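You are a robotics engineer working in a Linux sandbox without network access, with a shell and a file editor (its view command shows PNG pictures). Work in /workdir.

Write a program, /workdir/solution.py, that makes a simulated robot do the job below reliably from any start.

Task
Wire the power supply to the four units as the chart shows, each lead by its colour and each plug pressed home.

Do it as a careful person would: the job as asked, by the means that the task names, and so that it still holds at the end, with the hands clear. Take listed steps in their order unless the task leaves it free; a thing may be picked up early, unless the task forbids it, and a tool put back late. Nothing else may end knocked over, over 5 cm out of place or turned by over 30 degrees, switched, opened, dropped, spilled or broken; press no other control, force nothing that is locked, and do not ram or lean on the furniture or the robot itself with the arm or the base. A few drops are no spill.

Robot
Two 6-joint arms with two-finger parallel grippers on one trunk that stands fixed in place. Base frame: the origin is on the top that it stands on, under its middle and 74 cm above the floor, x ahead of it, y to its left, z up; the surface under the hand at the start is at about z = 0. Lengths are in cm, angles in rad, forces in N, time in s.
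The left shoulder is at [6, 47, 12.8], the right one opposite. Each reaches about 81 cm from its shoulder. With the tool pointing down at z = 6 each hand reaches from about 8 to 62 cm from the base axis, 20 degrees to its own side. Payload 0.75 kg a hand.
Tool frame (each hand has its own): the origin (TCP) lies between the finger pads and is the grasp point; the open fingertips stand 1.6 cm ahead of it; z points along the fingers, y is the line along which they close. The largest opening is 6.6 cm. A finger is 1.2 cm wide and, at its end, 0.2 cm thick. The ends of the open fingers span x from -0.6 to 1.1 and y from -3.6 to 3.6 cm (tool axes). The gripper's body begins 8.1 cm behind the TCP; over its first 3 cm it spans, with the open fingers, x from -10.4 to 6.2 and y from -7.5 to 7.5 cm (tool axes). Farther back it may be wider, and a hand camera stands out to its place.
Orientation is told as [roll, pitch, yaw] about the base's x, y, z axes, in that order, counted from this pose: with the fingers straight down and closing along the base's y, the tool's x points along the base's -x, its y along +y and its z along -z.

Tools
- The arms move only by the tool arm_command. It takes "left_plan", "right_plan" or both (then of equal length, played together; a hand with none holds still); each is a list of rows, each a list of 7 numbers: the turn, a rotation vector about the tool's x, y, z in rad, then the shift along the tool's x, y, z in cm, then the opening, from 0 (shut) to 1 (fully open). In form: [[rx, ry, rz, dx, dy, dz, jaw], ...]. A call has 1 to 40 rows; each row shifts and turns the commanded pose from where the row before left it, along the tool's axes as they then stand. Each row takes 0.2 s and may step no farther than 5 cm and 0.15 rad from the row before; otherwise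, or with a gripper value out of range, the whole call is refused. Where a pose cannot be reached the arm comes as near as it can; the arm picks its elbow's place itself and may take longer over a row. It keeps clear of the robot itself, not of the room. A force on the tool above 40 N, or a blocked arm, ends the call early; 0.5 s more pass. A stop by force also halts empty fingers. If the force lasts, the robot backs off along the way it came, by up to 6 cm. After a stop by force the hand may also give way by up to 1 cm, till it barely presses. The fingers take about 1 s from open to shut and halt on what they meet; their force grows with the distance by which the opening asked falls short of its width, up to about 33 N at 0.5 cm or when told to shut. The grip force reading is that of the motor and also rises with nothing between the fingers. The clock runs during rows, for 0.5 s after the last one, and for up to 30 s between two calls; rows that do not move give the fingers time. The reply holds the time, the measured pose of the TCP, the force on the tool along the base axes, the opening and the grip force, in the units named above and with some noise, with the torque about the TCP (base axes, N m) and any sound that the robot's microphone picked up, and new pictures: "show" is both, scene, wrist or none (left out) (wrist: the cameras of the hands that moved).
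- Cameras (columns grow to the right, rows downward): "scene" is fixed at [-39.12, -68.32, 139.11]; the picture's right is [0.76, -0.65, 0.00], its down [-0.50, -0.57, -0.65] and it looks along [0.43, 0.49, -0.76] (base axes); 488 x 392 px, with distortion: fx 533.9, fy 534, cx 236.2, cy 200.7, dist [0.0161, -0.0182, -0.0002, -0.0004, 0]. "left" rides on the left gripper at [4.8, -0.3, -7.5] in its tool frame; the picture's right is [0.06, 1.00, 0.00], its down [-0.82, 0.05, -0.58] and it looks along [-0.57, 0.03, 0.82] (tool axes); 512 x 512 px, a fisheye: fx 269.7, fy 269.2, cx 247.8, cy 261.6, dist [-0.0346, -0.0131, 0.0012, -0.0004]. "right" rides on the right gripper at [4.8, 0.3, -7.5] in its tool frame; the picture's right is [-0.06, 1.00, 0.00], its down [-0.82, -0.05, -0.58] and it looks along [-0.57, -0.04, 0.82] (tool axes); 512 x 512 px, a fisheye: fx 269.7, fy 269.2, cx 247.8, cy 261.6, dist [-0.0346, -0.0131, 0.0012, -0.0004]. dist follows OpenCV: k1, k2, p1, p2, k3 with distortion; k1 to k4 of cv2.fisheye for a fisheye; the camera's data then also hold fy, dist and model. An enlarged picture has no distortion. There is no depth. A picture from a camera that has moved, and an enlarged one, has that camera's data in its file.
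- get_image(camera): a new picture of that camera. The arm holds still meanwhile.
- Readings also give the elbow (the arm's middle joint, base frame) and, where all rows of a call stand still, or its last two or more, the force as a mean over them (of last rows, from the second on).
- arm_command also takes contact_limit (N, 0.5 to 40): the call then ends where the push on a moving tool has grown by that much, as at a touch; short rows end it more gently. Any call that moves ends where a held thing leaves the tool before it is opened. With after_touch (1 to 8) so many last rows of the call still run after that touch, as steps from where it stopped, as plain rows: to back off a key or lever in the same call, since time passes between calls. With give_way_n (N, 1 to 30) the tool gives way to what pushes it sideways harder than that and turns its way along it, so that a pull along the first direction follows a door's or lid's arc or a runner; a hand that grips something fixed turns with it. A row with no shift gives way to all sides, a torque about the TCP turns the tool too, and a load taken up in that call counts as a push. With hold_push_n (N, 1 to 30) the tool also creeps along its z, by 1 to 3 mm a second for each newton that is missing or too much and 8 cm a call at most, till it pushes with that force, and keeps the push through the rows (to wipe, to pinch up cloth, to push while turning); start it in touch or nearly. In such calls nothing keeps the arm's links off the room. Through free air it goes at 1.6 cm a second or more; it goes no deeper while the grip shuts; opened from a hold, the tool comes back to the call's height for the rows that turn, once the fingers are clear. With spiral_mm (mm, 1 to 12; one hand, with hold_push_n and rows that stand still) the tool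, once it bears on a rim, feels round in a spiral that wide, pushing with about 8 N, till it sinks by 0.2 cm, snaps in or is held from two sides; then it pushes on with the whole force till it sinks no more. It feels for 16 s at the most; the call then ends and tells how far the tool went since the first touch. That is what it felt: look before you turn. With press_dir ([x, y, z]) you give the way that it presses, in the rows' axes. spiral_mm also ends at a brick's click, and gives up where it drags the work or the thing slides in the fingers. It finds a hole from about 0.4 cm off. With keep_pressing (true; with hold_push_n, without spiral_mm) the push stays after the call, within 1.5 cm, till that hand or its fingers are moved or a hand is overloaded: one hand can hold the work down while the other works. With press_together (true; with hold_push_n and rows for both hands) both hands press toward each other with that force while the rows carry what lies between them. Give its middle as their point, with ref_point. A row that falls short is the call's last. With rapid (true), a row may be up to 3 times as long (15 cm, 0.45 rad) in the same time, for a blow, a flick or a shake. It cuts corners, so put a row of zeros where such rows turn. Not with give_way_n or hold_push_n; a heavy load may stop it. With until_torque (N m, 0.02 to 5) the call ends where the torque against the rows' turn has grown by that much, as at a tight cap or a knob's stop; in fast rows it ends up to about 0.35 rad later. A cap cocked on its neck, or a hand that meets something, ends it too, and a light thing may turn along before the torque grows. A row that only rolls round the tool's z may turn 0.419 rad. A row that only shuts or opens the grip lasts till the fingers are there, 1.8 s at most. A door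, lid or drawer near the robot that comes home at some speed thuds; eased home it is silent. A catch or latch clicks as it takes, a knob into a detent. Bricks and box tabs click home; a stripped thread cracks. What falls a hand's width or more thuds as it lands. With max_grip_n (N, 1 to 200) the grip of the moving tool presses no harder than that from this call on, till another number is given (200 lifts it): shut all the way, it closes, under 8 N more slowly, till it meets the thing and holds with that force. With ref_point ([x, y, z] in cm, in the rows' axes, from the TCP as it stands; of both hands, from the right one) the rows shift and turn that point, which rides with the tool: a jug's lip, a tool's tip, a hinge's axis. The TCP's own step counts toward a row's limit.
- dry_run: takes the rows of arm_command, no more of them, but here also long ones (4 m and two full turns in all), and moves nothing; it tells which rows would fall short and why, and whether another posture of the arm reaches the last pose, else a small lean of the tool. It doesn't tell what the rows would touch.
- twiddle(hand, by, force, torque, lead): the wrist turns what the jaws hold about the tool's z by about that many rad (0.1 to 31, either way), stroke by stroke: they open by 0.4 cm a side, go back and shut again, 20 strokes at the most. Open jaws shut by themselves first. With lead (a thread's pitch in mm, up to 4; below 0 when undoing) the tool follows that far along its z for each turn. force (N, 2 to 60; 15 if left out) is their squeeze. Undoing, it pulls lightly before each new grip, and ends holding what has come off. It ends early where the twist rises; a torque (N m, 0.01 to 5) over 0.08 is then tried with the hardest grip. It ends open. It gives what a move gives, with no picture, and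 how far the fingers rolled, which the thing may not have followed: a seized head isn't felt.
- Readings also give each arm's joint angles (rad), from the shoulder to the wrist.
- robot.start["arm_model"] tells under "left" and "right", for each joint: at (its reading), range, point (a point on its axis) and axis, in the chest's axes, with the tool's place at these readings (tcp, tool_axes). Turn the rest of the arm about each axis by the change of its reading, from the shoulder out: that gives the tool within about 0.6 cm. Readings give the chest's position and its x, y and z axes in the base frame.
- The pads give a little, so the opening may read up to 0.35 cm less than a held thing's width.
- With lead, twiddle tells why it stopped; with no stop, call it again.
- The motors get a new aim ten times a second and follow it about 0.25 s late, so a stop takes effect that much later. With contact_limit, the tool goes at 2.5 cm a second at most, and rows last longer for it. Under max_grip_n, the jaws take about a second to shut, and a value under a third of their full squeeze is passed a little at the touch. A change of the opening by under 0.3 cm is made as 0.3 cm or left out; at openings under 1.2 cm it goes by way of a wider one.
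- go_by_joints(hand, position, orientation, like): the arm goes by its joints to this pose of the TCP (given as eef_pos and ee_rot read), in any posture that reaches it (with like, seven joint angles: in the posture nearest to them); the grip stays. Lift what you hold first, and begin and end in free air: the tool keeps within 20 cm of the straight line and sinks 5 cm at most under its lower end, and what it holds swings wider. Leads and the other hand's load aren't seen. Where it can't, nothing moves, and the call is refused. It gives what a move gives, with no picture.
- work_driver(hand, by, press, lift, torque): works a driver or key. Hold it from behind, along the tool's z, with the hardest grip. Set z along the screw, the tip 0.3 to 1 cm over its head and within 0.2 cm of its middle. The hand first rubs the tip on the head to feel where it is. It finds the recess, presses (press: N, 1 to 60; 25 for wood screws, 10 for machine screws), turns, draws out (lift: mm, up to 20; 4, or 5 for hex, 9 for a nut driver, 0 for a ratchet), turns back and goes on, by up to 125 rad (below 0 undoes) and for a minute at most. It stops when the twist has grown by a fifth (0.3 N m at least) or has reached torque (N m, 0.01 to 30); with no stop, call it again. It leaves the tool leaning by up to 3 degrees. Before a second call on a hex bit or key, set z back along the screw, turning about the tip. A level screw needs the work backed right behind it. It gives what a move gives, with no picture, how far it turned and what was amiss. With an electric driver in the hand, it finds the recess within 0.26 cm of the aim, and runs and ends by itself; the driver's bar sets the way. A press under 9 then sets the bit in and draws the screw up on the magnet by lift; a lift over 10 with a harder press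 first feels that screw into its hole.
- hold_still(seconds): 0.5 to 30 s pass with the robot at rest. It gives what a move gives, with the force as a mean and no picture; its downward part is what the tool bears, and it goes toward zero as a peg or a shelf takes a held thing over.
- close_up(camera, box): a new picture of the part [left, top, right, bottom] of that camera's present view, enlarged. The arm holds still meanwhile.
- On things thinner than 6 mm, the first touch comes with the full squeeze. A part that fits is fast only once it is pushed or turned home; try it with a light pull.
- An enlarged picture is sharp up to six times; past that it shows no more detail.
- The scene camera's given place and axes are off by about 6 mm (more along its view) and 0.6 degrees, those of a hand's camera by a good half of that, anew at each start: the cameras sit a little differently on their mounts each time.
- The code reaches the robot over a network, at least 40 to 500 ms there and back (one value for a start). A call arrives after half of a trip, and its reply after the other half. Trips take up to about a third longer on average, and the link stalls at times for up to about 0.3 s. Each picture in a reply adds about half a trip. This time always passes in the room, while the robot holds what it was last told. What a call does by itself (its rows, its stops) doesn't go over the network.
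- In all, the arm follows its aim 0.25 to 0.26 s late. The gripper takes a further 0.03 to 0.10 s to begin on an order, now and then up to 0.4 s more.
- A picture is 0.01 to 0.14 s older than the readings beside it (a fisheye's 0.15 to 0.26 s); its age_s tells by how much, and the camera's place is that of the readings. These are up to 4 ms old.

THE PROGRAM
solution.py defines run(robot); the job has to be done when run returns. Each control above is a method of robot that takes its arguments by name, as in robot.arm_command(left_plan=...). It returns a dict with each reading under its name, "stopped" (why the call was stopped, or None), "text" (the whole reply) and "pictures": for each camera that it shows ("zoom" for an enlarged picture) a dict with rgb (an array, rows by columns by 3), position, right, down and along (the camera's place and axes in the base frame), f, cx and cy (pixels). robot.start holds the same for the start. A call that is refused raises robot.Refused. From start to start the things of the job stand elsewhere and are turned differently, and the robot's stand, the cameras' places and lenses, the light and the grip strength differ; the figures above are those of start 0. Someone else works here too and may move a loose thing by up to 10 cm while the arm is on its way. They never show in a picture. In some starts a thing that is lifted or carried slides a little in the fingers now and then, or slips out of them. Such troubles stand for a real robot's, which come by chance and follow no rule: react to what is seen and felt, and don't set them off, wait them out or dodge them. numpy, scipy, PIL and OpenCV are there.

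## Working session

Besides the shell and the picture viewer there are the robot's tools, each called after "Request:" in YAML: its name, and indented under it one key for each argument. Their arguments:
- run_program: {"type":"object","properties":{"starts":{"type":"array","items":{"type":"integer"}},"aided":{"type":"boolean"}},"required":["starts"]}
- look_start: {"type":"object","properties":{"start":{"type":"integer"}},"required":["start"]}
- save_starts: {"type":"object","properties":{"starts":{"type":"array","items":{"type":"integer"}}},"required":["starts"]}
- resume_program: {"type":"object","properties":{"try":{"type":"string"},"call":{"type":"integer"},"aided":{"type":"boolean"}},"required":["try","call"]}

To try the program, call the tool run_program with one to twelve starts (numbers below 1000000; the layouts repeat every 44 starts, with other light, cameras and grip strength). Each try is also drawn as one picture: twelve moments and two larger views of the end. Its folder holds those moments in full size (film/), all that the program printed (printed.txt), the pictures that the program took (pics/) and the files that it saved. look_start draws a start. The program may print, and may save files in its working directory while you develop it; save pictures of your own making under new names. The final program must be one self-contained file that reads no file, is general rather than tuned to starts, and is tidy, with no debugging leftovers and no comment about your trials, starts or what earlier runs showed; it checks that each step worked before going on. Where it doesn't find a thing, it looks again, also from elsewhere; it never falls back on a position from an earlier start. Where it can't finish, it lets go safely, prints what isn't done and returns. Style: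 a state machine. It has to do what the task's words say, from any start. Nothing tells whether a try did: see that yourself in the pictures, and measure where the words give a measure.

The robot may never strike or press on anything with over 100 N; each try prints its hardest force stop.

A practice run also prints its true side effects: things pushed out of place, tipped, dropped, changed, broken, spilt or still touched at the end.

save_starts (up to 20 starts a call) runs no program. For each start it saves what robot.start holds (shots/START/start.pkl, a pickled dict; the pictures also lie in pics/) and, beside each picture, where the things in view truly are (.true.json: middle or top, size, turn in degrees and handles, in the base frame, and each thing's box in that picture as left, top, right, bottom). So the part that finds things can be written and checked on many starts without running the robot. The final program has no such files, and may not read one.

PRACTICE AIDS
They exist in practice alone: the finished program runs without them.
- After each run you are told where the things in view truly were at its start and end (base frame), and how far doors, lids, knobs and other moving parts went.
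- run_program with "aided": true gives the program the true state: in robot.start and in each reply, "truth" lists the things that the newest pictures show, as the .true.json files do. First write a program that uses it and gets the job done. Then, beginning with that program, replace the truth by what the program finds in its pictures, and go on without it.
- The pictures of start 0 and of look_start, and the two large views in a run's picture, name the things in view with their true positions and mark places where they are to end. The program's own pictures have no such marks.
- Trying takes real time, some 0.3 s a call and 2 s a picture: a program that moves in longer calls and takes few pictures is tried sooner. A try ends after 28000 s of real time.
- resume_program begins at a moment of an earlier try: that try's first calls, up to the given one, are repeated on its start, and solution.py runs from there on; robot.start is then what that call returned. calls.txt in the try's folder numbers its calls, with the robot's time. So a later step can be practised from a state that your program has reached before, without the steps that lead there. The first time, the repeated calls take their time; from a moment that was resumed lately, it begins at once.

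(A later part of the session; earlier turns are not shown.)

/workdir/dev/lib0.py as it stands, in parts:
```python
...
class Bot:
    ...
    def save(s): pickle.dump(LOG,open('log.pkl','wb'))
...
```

Request:
run_program:
  starts: [3052,3064,3037,3040,3044,3050,3054,3059,3063,3069]

```text
start 3052: the program ran to its end; ended at 880 s after 525 calls; force stops 0; side effects: none; picture: runs/068_start3052/film.png
truly, at the start (base frame, cm): red lead middle [44.5, -14.4, 0.3]; red plug middle [36.7, -9.5, 0.7], turned 71.0 degrees; red plug middle [35.4, -13.5, 0.7], turned 71.0 degrees; blue lead middle [40.1, 38.1, 0.3]; blue plug middle [32.2, 42.7, 0.7], turned 74.0 degrees; blue plug middle [31.0, 38.7, 0.7], turned 74.0 degrees; yellow lead middle [46.0, 33.3, 0.6]; yellow plug middle [38.6, 28.5, 0.6], turned -63.0 degrees; yellow plug middle [40.2, 27.2, 0.7], turned -38.0 degrees; green lead middle [46.6, -23.3, 0.3]; green plug middle [42.9, -14.7, 0.7], turned 60.0 degrees; green plug middle [40.8, -18.3, 0.7], turned 60.0 degrees; machine base middle [38.5, 11.0, 2.3], turned -96.0 degrees; wiring chart middle [61.0, -5.4, 13.3], turned -97.0 degrees; new temperature probe middle [32.1, -34.0, 2.8], turned -96.0 degrees; probe holder middle [32.1, -34.0, 1.2], turned -96.0 degrees
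truly, at the end (base frame, cm): red lead middle [37.1, 14.8, 11.8]; red plug middle [34.1, 8.2, 6.0], turned 90.0 degrees; red plug middle [45.0, 20.1, 6.0], turned 16.0 degrees; blue lead middle [42.5, 19.5, 8.4]; blue plug middle [35.7, 21.3, 6.0], turned 97.0 degrees; blue plug middle [44.3, 13.6, 6.1], turned 16.0 degrees; yellow lead middle [40.0, 1.7, 7.6]; yellow plug middle [33.3, 1.6, 6.0], turned 137.0 degrees; yellow plug middle [43.4, 7.0, 6.0], turned 34.0 degrees; green lead middle [37.7, 6.9, 12.2]; green plug middle [42.6, 0.5, 6.0], turned 66.0 degrees; green plug middle [34.9, 14.7, 6.0], turned -85.0 degrees; head cover middle [27.9, -53.9, 6.7], turned -96.0 degrees; new temperature probe middle [32.1, -34.0, 2.8], turned -96.0 degrees; probe holder middle [32.1, -34.0, 1.2], turned -96.0 degrees; steamer head leaflet middle [59.6, -57.6, 13.3], turned -96.0 degrees

start 3064: the program ran to its end; ended at 1009 s after 642 calls; force stops 1, the hardest at 40 N; side effects: none; picture: runs/068_start3064/film.png
truly, at the start (base frame, cm): red lead middle [28.6, -6.1, 0.3]; red plug middle [21.2, -0.8, 0.7], turned 67.0 degrees; red plug middle [19.6, -4.6, 0.7], turned 67.0 degrees; blue lead middle [53.3, 40.8, 0.3]; blue plug middle [47.2, 47.7, 0.7], turned 55.0 degrees; blue plug middle [44.9, 44.2, 0.7], turned 55.0 degrees; yellow lead middle [42.9, 38.3, 0.3]; yellow plug middle [34.0, 36.5, 0.7], turned 115.0 degrees; yellow plug middle [35.7, 32.7, 0.7], turned 115.0 degrees; green lead middle [41.6, -18.2, 0.3]; green plug middle [32.6, -16.9, 0.7], turned 95.0 degrees; green plug middle [32.9, -21.1, 0.7], turned 95.0 degrees; machine base middle [37.7, 13.2, 2.3], turned -96.0 degrees; wiring chart middle [59.6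, 5.1, 13.3], turned -99.0 degrees; new temperature probe middle [31.6, -31.9, 2.8], turned -96.0 degrees; probe holder middle [31.6, -31.9, 1.2], turned -96.0 degrees
truly, at the end (base frame, cm): red lead middle [40.0, 15.4, 13.2]; red plug middle [43.9, 22.5, 6.0], turned -40.0 degrees; red plug middle [33.2, 10.3, 6.0], turned 135.0 degrees; blue lead middle [37.1, 16.4, 10.5]; blue plug middle [43.3, 15.9, 6.0], turned -34.0 degrees; blue plug middle [34.6, 23.4, 6.0], turned 102.0 degrees; yellow lead middle [34.0, 4.7, 9.9]; yellow plug middle [32.5, 3.8, 6.0], turned -44.0 degrees; yellow plug middle [42.5, 9.4, 6.0], turned 26.0 degrees; green lead middle [38.2, 7.9, 9.4]; green plug middle [41.9, 2.8, 6.0], turned 136.0 degrees; green plug middle [33.9, 16.8, 6.0], turned -170.0 degrees; head cover middle [27.5, -51.8, 6.7], turned -96.0 degrees; new temperature probe middle [31.6, -31.9, 2.8], turned -96.0 degrees; probe holder middle [31.6, -31.9, 1.2], turned -96.0 degrees; steamer head leaflet middle [59.2, -55.4, 13.3], turned -96.0 degrees
PRESS: the right arm was stopped
CARRY: the green plug cannot be seated as it is held
INSERT: socket D is not to be seen
PICK: the green plug is not where it was

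start 3037: the program ran to its end; ended at 1578 s after 1135 calls; force stops 3, the hardest at 49 N; side effects: none; picture: runs/068_start3037/film.png
truly, at the start (base frame, cm): red lead middle [42.6, -5.3, 0.3]; red plug middle [33.7, -3.2, 0.7], turned 90.0 degrees; red plug middle [33.7, -7.4, 0.7], turned 90.0 degrees; blue lead middle [16.4, 31.6, 0.8]; blue plug middle [11.5, 31.3, 0.7], turned 63.0 degrees; blue plug middle [9.6, 27.6, 0.7], turned 63.0 degrees; yellow lead middle [29.1, 38.9, 0.3]; yellow plug middle [19.9, 39.0, 0.7], turned 103.0 degrees; yellow plug middle [20.9, 34.9, 0.7], turned 103.0 degrees; green lead middle [35.9, -22.0, 0.3]; green plug middle [28.5, -16.6, 0.7], turned 67.0 degrees; green plug middle [26.9, -20.4, 0.7], turned 67.0 degrees; head cover middle [34.4, -51.9, 6.7], turned -84.0 degrees; new temperature probe middle [34.4, -31.6, 2.8], turned -84.0 degrees; probe holder middle [34.4, -31.6, 1.2], turned -84.0 degrees; steamer head leaflet middle [66.2, -49.0, 13.3], turned -84.0 degrees
truly, at the end (base frame, cm): red lead middle [32.8, 15.8, 10.4]; red plug middle [35.3, 24.2, 6.0], turned -99.0 degrees; red plug middle [27.4, 10.1, 6.0], turned -165.0 degrees; blue lead middle [32.2, 20.9, 10.6]; blue plug middle [36.0, 17.6, 6.0], turned -81.0 degrees; blue plug middle [26.0, 23.2, 6.0], turned 107.0 degrees; yellow lead middle [28.8, 9.1, 8.1]; yellow plug middle [28.0, 3.5, 6.0], turned -65.0 degrees; yellow plug middle [36.7, 11.0, 6.0], turned 9.0 degrees; green lead middle [32.1, 8.1, 7.8]; green plug middle [37.4, 4.5, 6.0], turned -158.0 degrees; green plug middle [26.7, 16.6, 6.0], turned 165.0 degrees; head cover middle [34.4, -51.9, 6.7], turned -84.0 degrees; new temperature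 probe middle [34.4, -31.6, 2.8], turned -84.0 degrees; probe holder middle [34.4, -31.6, 1.2], turned -84.0 degrees; machine base middle [31.2, 13.8, 2.3], turned -84.0 degrees
PICK: the yellow plug keeps moving away
PICK: the blue plug is not where it was
PICK: the blue plug is not where it was
PICK: the blue plug is not where it was
PICK: the blue plug is not where it was
INSERT: the red plug has turned too far in the fingers
RELAY: the left arm was stopped
RELAY: the left arm was stopped
PICK: the blue plug is not where it was
PICK: the blue plug is not where it was
PICK: the left arm was stopped
CARRY: the blue plug cannot be seated as it is held
PICK: the blue plug is not where it was

start 3040: the program ran to its end; ended at 861 s after 488 calls; force stops 0; side effects: none; picture: runs/068_start3040/film.png
truly, at the start (base frame, cm): red lead middle [42.4, -10.6, 0.3]; red plug middle [35.5, -7.6, 0.7], turned 74.0 degrees; red plug middle [34.3, -11.6, 0.7], turned 74.0 degrees; blue lead middle [43.1, 35.3, 0.3]; blue plug middle [36.7, 41.7, 0.7], turned 59.0 degrees; blue plug middle [34.5, 38.2, 0.7], turned 59.0 degrees; yellow lead middle [25.6, 28.7, 0.3]; yellow plug middle [17.0, 25.6, 0.7], turned 123.0 degrees; yellow plug middle [19.3, 22.1, 0.7], turned 123.0 degrees; green lead middle [35.0, -15.2, 0.3]; green plug middle [25.8, -13.2, 0.7], turned 106.0 degrees; green plug middle [27.0, -17.2, 0.7], turned 106.0 degrees; machine base middle [32.9, 11.1, 2.3], turned -92.0 degrees; wiring chart middle [56.0, 6.9, 13.3], turned -92.0 degrees; new temperature probe middle [29.6, -34.3, 2.8], turned -92.0 degrees; probe holder middle [29.6, -34.3, 1.2], turned -92.0 degrees
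truly, at the end (base frame, cm): red lead middle [33.9, 15.4, 12.3]; red plug middle [38.5, 20.8, 6.0], turned 160.0 degrees; red plug middle [28.6, 8.0, 6.0], turned -75.0 degrees; blue lead middle [34.9, 20.0, 7.9]; blue plug middle [29.1, 21.2, 6.0], turned 105.0 degrees; blue plug middle [38.2, 14.2, 6.0], turned 14.0 degrees; yellow lead middle [35.8, 4.2, 7.8]; yellow plug middle [28.3, 1.4, 6.0], turned -27.0 degrees; yellow plug middle [38.0, 7.6, 6.0], turned -125.0 degrees; green lead middle [36.2, 9.8, 10.1]; green plug middle [28.8, 14.6, 6.0], turned 104.0 degrees; green plug middle [37.7, 1.0, 6.0], turned -149.0 degrees; head cover middle [26.8, -54.4, 6.7], turned -92.0 degrees; new temperature probe middle [29.6, -34.3, 2.8], turned -92.0 degrees; probe holder middle [29.6, -34.3, 1.2], turned -92.0 degrees; steamer head leaflet middle [58.6, -56.0, 13.3], turned -92.0 degrees

start 3044: the program ran to its end; ended at 1597 s after 918 calls; force stops 3, the hardest at 43 N; side effects: none; picture: runs/068_start3044/film.png
truly, at the start (base frame, cm): red lead middle [18.8, -7.0, 0.3]; red plug middle [10.2, -4.1, 0.7], turned 84.0 degrees; red plug middle [9.8, -8.2, 0.7], turned 84.0 degrees; blue lead middle [36.5, 41.9, 0.3]; blue plug middle [29.3, 45.6, 0.7], turned 59.0 degrees; blue plug middle [27.1, 42.1, 0.7], turned 59.0 degrees; yellow lead middle [17.3, 25.0, 0.3]; yellow plug middle [9.2, 29.4, 0.7], turned 75.0 degrees; yellow plug middle [8.2, 25.3, 0.7], turned 75.0 degrees; green lead middle [27.3, -14.0, 0.3]; green plug middle [18.4, -11.6, 0.7], turned 88.0 degrees; green plug middle [18.3, -15.8, 0.7], turned 88.0 degrees; head cover middle [29.4, -52.3, 6.7], turned -84.0 degrees; steamer head leaflet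 middle [61.2, -49.1, 13.3], turned -84.0 degrees; new temperature probe middle [29.2, -32.0, 2.8], turned -84.0 degrees; probe holder middle [29.2, -32.0, 1.2], turned -84.0 degrees
truly, at the end (base frame, cm): red lead middle [22.9, 17.7, 11.9]; red plug middle [21.8, 9.9, 6.0], turned -74.0 degrees; red plug middle [29.8, 24.0, 6.0], turned 31.0 degrees; blue lead middle [25.3, 23.6, 11.0]; blue plug middle [30.4, 17.5, 6.0], turned 154.0 degrees; blue plug middle [20.5, 23.0, 6.0], turned 103.0 degrees; yellow lead middle [28.0, 6.2, 7.3]; yellow plug middle [31.2, 10.9, 6.0], turned 121.0 degrees; yellow plug middle [22.4, 3.4, 6.0], turned -55.0 degrees; green lead middle [27.7, 9.8, 8.1]; green plug middle [21.1, 16.5, 6.0], turned -61.0 degrees; green plug middle [31.8, 4.2, 6.0], turned -141.0 degrees; head cover middle [29.4, -52.3, 6.7], turned -84.0 degrees; new temperature probe middle [29.2, -32.0, 2.8], turned -84.0 degrees; probe holder middle [29.2, -32.0, 1.2], turned -84.0 degrees; wiring chart middle [50.3, 20.5, 13.3], turned -78.0 degrees
PRESS: the right arm was stopped
PRESS: the left arm was stopped
PICK: the blue plug is not where it was
CARRY: the blue plug cannot be seated as it is held
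PRESS: the left arm was stopped

start 3050: the program ran to its end; ended at 762 s after 528 calls; force stops 0; side effects: none; picture: runs/068_start3050/film.png
truly, at the start (base frame, cm): red lead middle [27.4, -6.2, 0.3]; red plug middle [18.3, -4.8, 0.7], turned 94.0 degrees; red plug middle [18.7, -9.0, 0.7], turned 94.0 degrees; blue lead middle [48.5, 40.0, 0.3]; blue plug middle [40.3, 44.0, 0.7], turned 78.0 degrees; blue plug middle [39.4, 39.9, 0.7], turned 78.0 degrees; yellow lead middle [24.5, 15.2, 0.3]; yellow plug middle [17.6, 21.3, 0.7], turned 62.0 degrees; yellow plug middle [15.7, 17.6, 0.7], turned 62.0 degrees; green lead middle [20.6, -12.1, 0.3]; green plug middle [11.7, -9.2, 0.7], turned 90.0 degrees; green plug middle [11.8, -13.3, 0.7], turned 90.0 degrees; machine base middle [33.8, 9.7, 2.3], turned -96.0 degrees; wiring chart middle [60.5, -0.1, 13.3], turned -94.0 degrees; new temperature probe middle [27.8, -35.4, 2.8], turned -96.0 degrees; probe holder middle [27.8, -35.4, 1.2], turned -96.0 degrees
truly, at the end (base frame, cm): red lead middle [36.8, 11.2, 10.1]; red plug middle [39.9, 19.1, 6.0], turned -76.0 degrees; red plug middle [29.3, 6.8, 6.0], turned -160.0 degrees; blue lead middle [36.5, 18.6, 8.2]; blue plug middle [30.5, 20.0, 6.0], turned 99.0 degrees; blue plug middle [39.3, 12.5, 6.0], turned 5.0 degrees; yellow lead middle [30.3, 5.7, 9.5]; yellow plug middle [28.6, 0.3, 6.0], turned -55.0 degrees; yellow plug middle [38.6, 5.9, 6.0], turned -20.0 degrees; green lead middle [36.7, 8.3, 10.0]; green plug middle [29.9, 13.4, 6.0], turned 54.0 degrees; green plug middle [38.0, -0.6, 6.0], turned -144.0 degrees; head cover middle [23.8, -55.3, 6.7], turned -96.0 degrees; new temperature probe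 middle [27.8, -35.4, 2.8], turned -96.0 degrees; probe holder middle [27.8, -35.4, 1.2], turned -96.0 degrees; steamer head leaflet middle [55.5, -58.8, 13.3], turned -96.0 degrees

start 3054: the program ran to its end; ended at 1202 s after 819 calls; force stops 0; side effects: none; picture: runs/068_start3054/film.png
truly, at the start (base frame, cm): red lead middle [38.3, -7.0, 0.3]; red plug middle [29.3, -8.2, 0.7], turned 110.0 degrees; red plug middle [30.7, -12.1, 0.7], turned 110.0 degrees; blue lead middle [35.8, 36.4, 0.3]; blue plug middle [26.6, 36.3, 0.7], turned 104.0 degrees; blue plug middle [27.7, 32.3, 0.7], turned 104.0 degrees; yellow lead middle [20.8, 28.5, 0.3]; yellow plug middle [12.1, 31.1, 0.7], turned 87.0 degrees; yellow plug middle [11.9, 26.9, 0.7], turned 87.0 degrees; green lead middle [20.7, -4.4, 0.3]; green plug middle [12.0, -7.6, 0.7], turned 125.0 degrees; green plug middle [14.5, -11.0, 0.7], turned 125.0 degrees; machine base middle [27.4, 11.8, 2.3], turned -88.0 degrees; wiring chart middle [53.6, 5.3, 13.3], turned -84.0 degrees; new temperature probe middle [27.3, -33.7, 2.8], turned -88.0 degrees; probe holder middle [27.3, -33.7, 1.2], turned -88.0 degrees
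truly, at the end (base frame, cm): red lead middle [28.5, 14.6, 13.3]; red plug middle [23.2, 8.4, 6.0], turned -33.0 degrees; red plug middle [32.2, 21.8, 6.0], turned -117.0 degrees; blue lead middle [29.8, 21.9, 8.2]; blue plug middle [22.9, 21.6, 6.0], turned 108.0 degrees; blue plug middle [32.4, 15.3, 6.0], turned 12.0 degrees; yellow lead middle [24.2, 7.0, 7.5]; yellow plug middle [23.4, 1.8, 6.0], turned -81.0 degrees; yellow plug middle [32.6, 8.7, 6.0], turned 4.0 degrees; green lead middle [25.6, 6.0, 8.0]; green plug middle [32.9, 2.1, 6.0], turned -152.0 degrees; green plug middle [23.1, 14.9, 6.0], turned -99.0 degrees; head cover middle [25.9, -54.0, 6.7], turned -88.0 degrees; new temperature probe middle [27.3, -33.7, 2.8], turned -88.0 degrees; probe holder middle [27.3, -33.7, 1.2], turned -88.0 degrees; steamer head leaflet middle [57.8, -53.3, 13.3], turned -88.0 degrees
PICK: the right arm was stopped
CARRY: the green plug cannot be seated as it is held
INSERT: the red plug has turned too far in the fingers
CARRY: the red plug cannot be seated as it is held

start 3059: the program ran to its end; ended at 982 s after 649 calls; force stops 2, the hardest at 40 N; side effects: none; picture: runs/068_start3059/film.png
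truly, at the start (base frame, cm): red lead middle [24.0, 3.7, 0.3]; red plug middle [15.7, 7.5, 0.7], turned 78.0 degrees; red plug middle [14.9, 3.4, 0.7], turned 78.0 degrees; blue lead middle [39.2, 44.6, 0.3]; blue plug middle [32.0, 50.3, 0.7], turned 65.0 degrees; blue plug middle [30.2, 46.5, 0.7], turned 65.0 degrees; yellow lead middle [31.2, 34.8, 0.3]; yellow plug middle [22.5, 37.7, 0.7], turned 85.0 degrees; yellow plug middle [22.2, 33.5, 0.7], turned 85.0 degrees; green lead middle [22.9, -15.9, 0.3]; green plug middle [16.8, -9.0, 0.7], turned 55.0 degrees; green plug middle [14.4, -12.5, 0.7], turned 55.0 degrees; head cover middle [28.3, -51.3, 6.7], turned -94.0 degrees; steamer head leaflet middle [60.1, -53.7, 13.3], turned -94.0 degrees; new temperature probe middle [31.6, -31.3, 2.8], turned -94.0 degrees; probe holder middle [31.6, -31.3, 1.2], turned -94.0 degrees
truly, at the end (base frame, cm): red lead middle [33.7, 18.0, 7.2]; red plug middle [31.7, 11.0, 6.0], turned -86.0 degrees; red plug middle [41.9, 23.4, 6.0], turned 21.0 degrees; blue lead middle [40.3, 21.7, 11.6]; blue plug middle [32.6, 24.1, 6.0], turned -28.0 degrees; blue plug middle [41.5, 16.8, 6.0], turned 120.0 degrees; yellow lead middle [32.7, 9.8, 8.8]; yellow plug middle [31.2, 4.3, 6.0], turned -56.0 degrees; yellow plug middle [41.0, 10.3, 6.0], turned 0.0 degrees; green lead middle [36.1, 8.7, 9.1]; green plug middle [40.6, 3.7, 6.0], turned -163.0 degrees; green plug middle [32.1, 17.5, 6.0], turned -160.0 degrees; head cover middle [28.3, -51.3, 6.7], turned -94.0 degrees; new temperature probe middle [31.6, -31.3, 2.8], turned -94.0 degrees; probe holder middle [31.6, -31.3, 1.2], turned -94.0 degrees; steamer head leaflet middle [60.1, -53.7, 13.3], turned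 -94.0 degrees
PRESS: the right arm was stopped
PRESS: the right arm was stopped

start 3063: the program ran to its end; ended at 814 s after 560 calls; force stops 0; side effects: none; picture: runs/068_start3063/film.png
truly, at the start (base frame, cm): red lead middle [49.1, -9.5, 0.3]; red plug middle [42.3, -5.3, 0.7], turned 64.0 degrees; red plug middle [40.4, -9.1, 0.7], turned 64.0 degrees; blue lead middle [29.8, 36.2, 0.3]; blue plug middle [20.8, 37.9, 0.7], turned 93.0 degrees; blue plug middle [21.0, 33.7, 0.7], turned 93.0 degrees; yellow lead middle [30.2, 23.8, 0.3]; yellow plug middle [21.4, 26.1, 0.7], turned 89.0 degrees; yellow plug middle [21.3, 21.9, 0.7], turned 89.0 degrees; green lead middle [43.5, -16.5, 0.3]; green plug middle [35.2, -20.4, 0.7], turned 128.0 degrees; green plug middle [37.7, -23.7, 0.7], turned 128.0 degrees; machine base middle [38.3, 12.2, 2.3], turned -90.0 degrees; wiring chart middle [63.8, 8.0, 13.3], turned -94.0 degrees; new temperature probe middle [36.5, -33.3, 2.8], turned -90.0 degrees; probe holder middle [36.5, -33.3, 1.2], turned -90.0 degrees
truly, at the end (base frame, cm): red lead middle [37.4, 15.2, 12.0]; red plug middle [43.6, 22.1, 6.0], turned -88.0 degrees; red plug middle [34.1, 9.0, 6.0], turned 93.0 degrees; blue lead middle [37.7, 16.0, 11.7]; blue plug middle [43.5, 15.5, 6.0], turned -63.0 degrees; blue plug middle [34.2, 22.2, 6.0], turned 101.0 degrees; yellow lead middle [39.5, 5.2, 13.1]; yellow plug middle [43.4, 9.0, 6.0], turned -150.0 degrees; yellow plug middle [34.1, 2.5, 6.0], turned -49.0 degrees; green lead middle [39.1, 9.1, 13.1]; green plug middle [34.1, 15.6, 6.0], turned 77.0 degrees; green plug middle [43.4, 2.3, 6.0], turned -158.0 degrees; head cover middle [34.3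, -53.5, 6.7], turned -90.0 degrees; new temperature probe middle [36.5, -33.3, 2.8], turned -90.0 degrees; probe holder middle [36.5, -33.3, 1.2], turned -90.0 degrees; scrap tray middle [27.7, -74.2, 1.1], turned -90.0 degrees

start 3069: the program ran to its end; ended at 825 s after 533 calls; force stops 1, the hardest at 40 N; side effects: none; picture: runs/068_start3069/film.png
truly, at the start (base frame, cm): red lead middle [21.2, -3.7, 0.3]; red plug middle [16.0, 4.0, 0.7], turned 52.0 degrees; red plug middle [13.5, 0.7, 0.7], turned 52.0 degrees; blue lead middle [22.8, 34.3, 0.3]; blue plug middle [15.8, 33.4, 0.7], turned 80.0 degrees; blue plug middle [15.1, 29.3, 0.7], turned 80.0 degrees; yellow lead middle [32.4, 28.3, 0.3]; yellow plug middle [24.3, 32.7, 0.7], turned 75.0 degrees; yellow plug middle [23.3, 28.6, 0.7], turned 75.0 degrees; green lead middle [28.1, -16.4, 0.3]; green plug middle [19.9, -12.2, 0.7], turned 76.0 degrees; green plug middle [18.9, -16.3, 0.7], turned 76.0 degrees; machine base middle [31.2, 11.3, 2.3], turned -89.0 degrees; wiring chart middle [54.6, 12.9, 13.3], turned -89.0 degrees; new temperature probe middle [30.1, -34.3, 2.8], turned -89.0 degrees; probe holder middle [30.1, -34.3, 1.2], turned -89.0 degrees
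truly, at the end (base frame, cm): red lead middle [28.8, 15.6, 7.5]; red plug middle [27.1, 7.8, 6.0], turned -75.0 degrees; red plug middle [36.3, 21.1, 6.0], turned -9.0 degrees; blue lead middle [33.1, 16.1, 8.5]; blue plug middle [26.9, 21.0, 6.0], turned 100.0 degrees; blue plug middle [36.4, 14.5, 6.0], turned 146.0 degrees; yellow lead middle [28.3, 6.9, 8.6]; yellow plug middle [27.1, 1.2, 6.0], turned -71.0 degrees; yellow plug middle [36.4, 7.9, 6.0], turned 14.0 degrees; green lead middle [31.8, 6.4, 8.4]; green plug middle [36.5, 1.3, 6.0], turned -141.0 degrees; green plug middle [27.0, 14.4, 6.0], turned -174.0 degrees; head cover middle [28.4, -54.5, 6.7], turned -89.0 degrees; new temperature probe middle [30.1, -34.3, 2.8], turned -89.0 degrees; probe holder middle [30.1, -34.3, 1.2], turned -89.0 degrees; steamer head leaflet middle [60.2, -54.4, 13.3], turned -89.0 degrees
PRESS: the right arm was stopped
```

```bash
cd /workdir && grep -n "^TOP\|, TOP\b.*=" solution.py | head -3; cmp solution.py runs/068_start3052/solution.py && echo "solution.py is the tried file"; awk 'length>120' solution.py | wc -l; grep -n "open(\|pickle\|truth\|imwrite\|start [0-9]\|TODO\|debug" solution.py | head; sed -n 1,25p solution.py; python - <<'EOF'
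from PIL import Image, ImageDraw
import glob,os
fs=sorted(glob.glob('/workdir/runs/068_start3052/pics/*.png'))
last=[f for f in fs if 'zoom' not in f][-2:]
films=[sorted(glob.glob(f'/workdir/runs/068_start{s}/film/*')) for s in (3052,3037)]
print([os.path.basename(f) for f in films[0]],[os.path.basename(f) for f in fs[-8:]])
im=Image.new('RGB',(1600,800))
for k,f in enumerate(last): im.paste(Image.open(f).convert('RGB').resize((800,800),Image.LANCZOS),(k*800,0))
im.save('/workdir/tmp/m.png')
EOF
```

```text
235:TOP = 4.6
360:                        - view.pixels([x, y, TOP], camera), axis=1)
solution.py is the tried file
0
"""Wires the power supply to the four units as the chart shows. Lengths are in cm, angles in rad."""
import copy
import itertools
from collections import Counter, namedtuple
from contextlib import suppress
from enum import Enum, auto

import cv2
import numpy as np
from PIL import Image, ImageDraw, ImageFont
from scipy import ndimage
from scipy.linalg import block_diag
from scipy.optimize import least_squares
from scipy.spatial.distance import cdist
from scipy.spatial.transform import Rotation

# ---------------------------------------------------------------- geometry

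UP = np.array([0.0, 0.0, 1.0])
FINGERS_DOWN = np.diag([-1.0, 1.0, -1.0])
rad = np.radians
norm = np.linalg.norm


def unit(v):
['00_0s.png', '01_37s.png', '02_63s.png', '03_103s.png', '04_152s.png', '05_227s.png', '06_286s.png', '07_398s.png', '08_546s.png', '09_710s.png', '10_788s.png', '11_880s.png'] ['547_left.png', '548_zoom.png', '565_left.png', '566_zoom.png', '569_left.png', '572_left.png', '576_left.png', '577_zoom.png']
```

View /workdir/tmp/m.png

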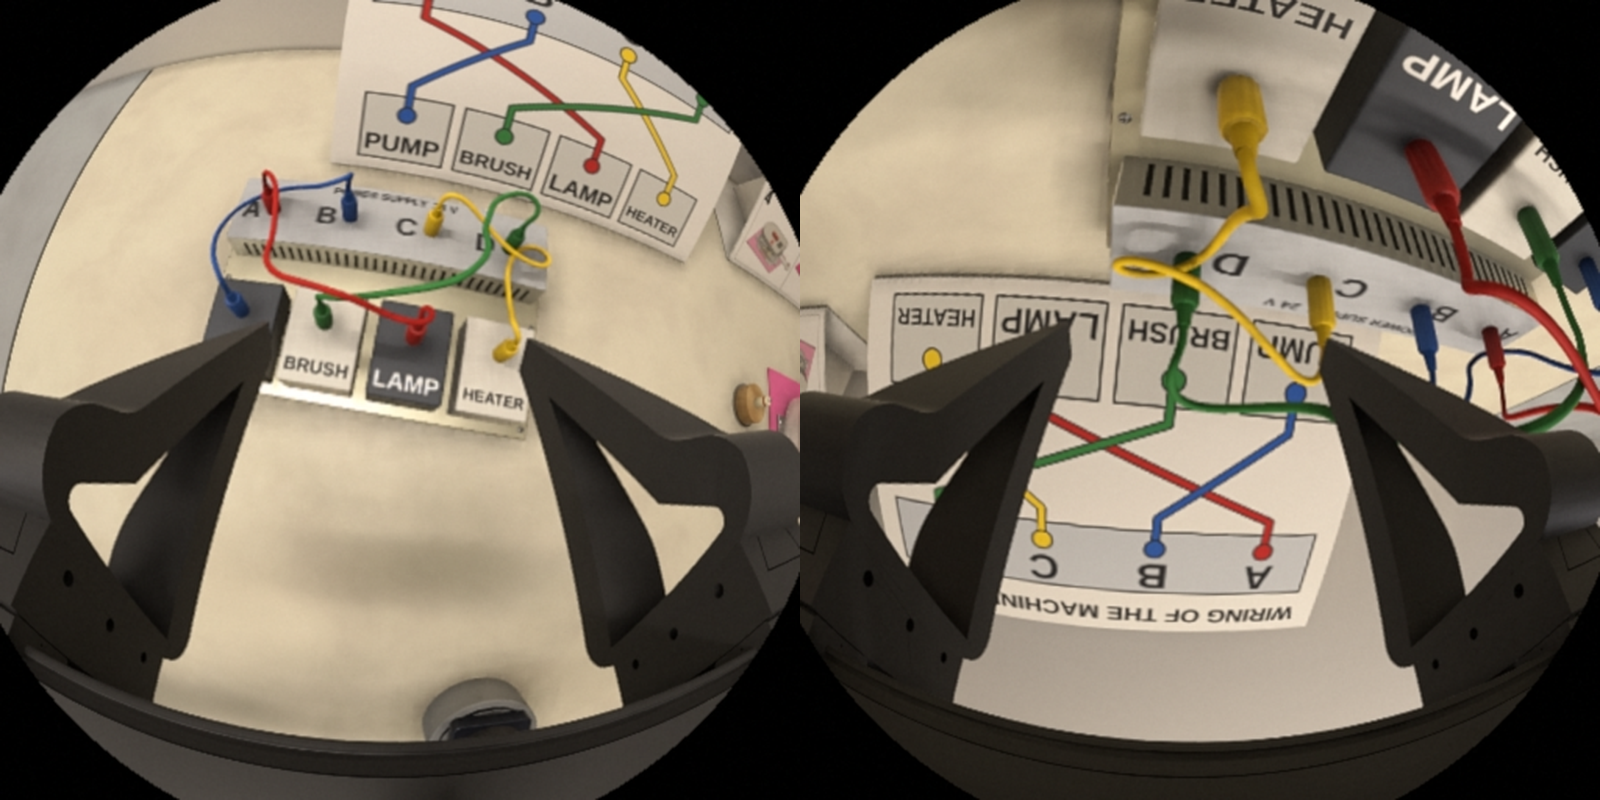

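View /workdir/runs/068_start3037/film.png

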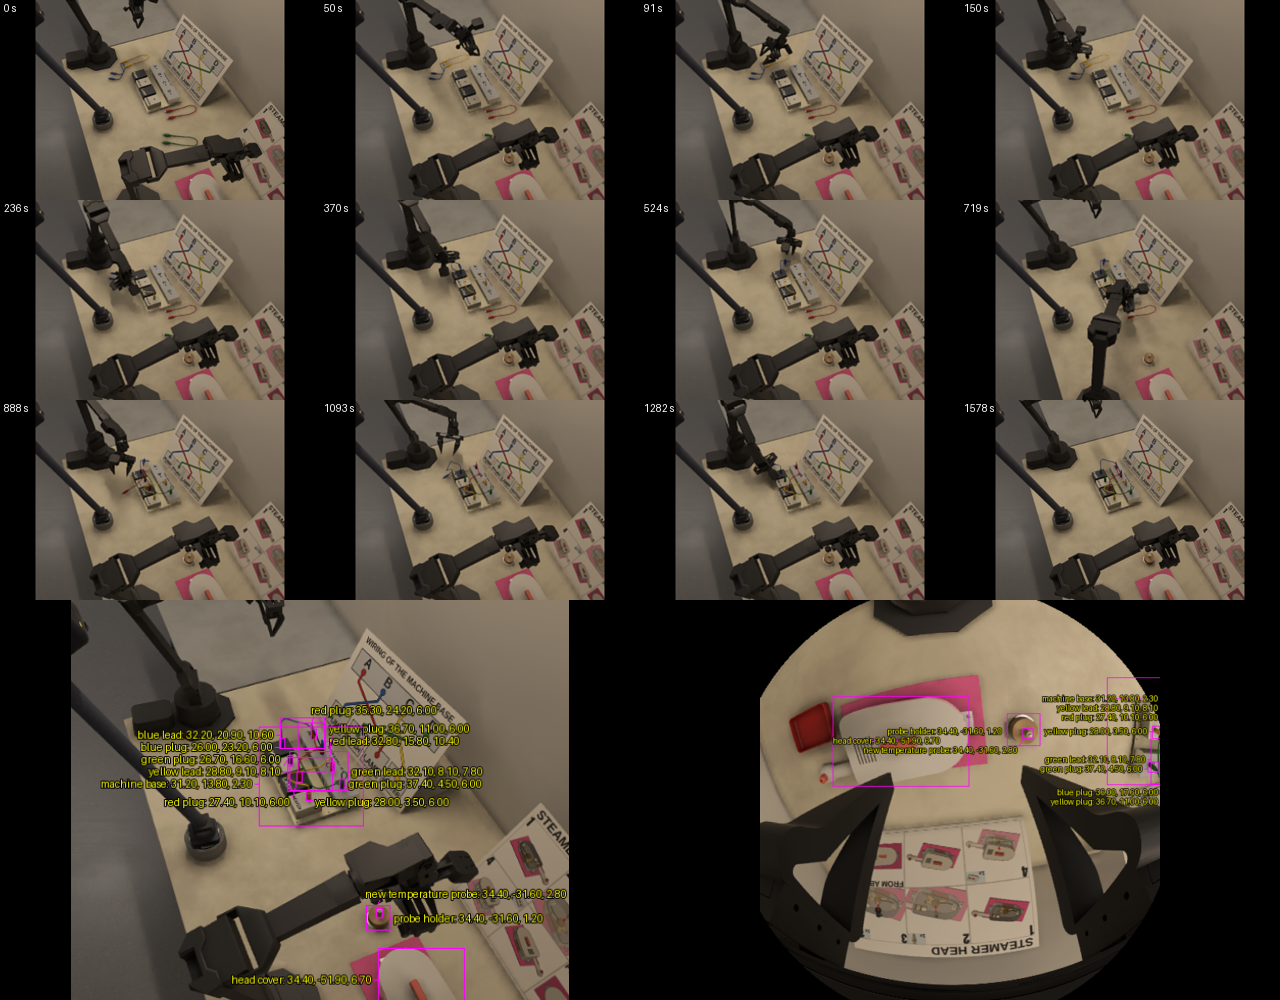

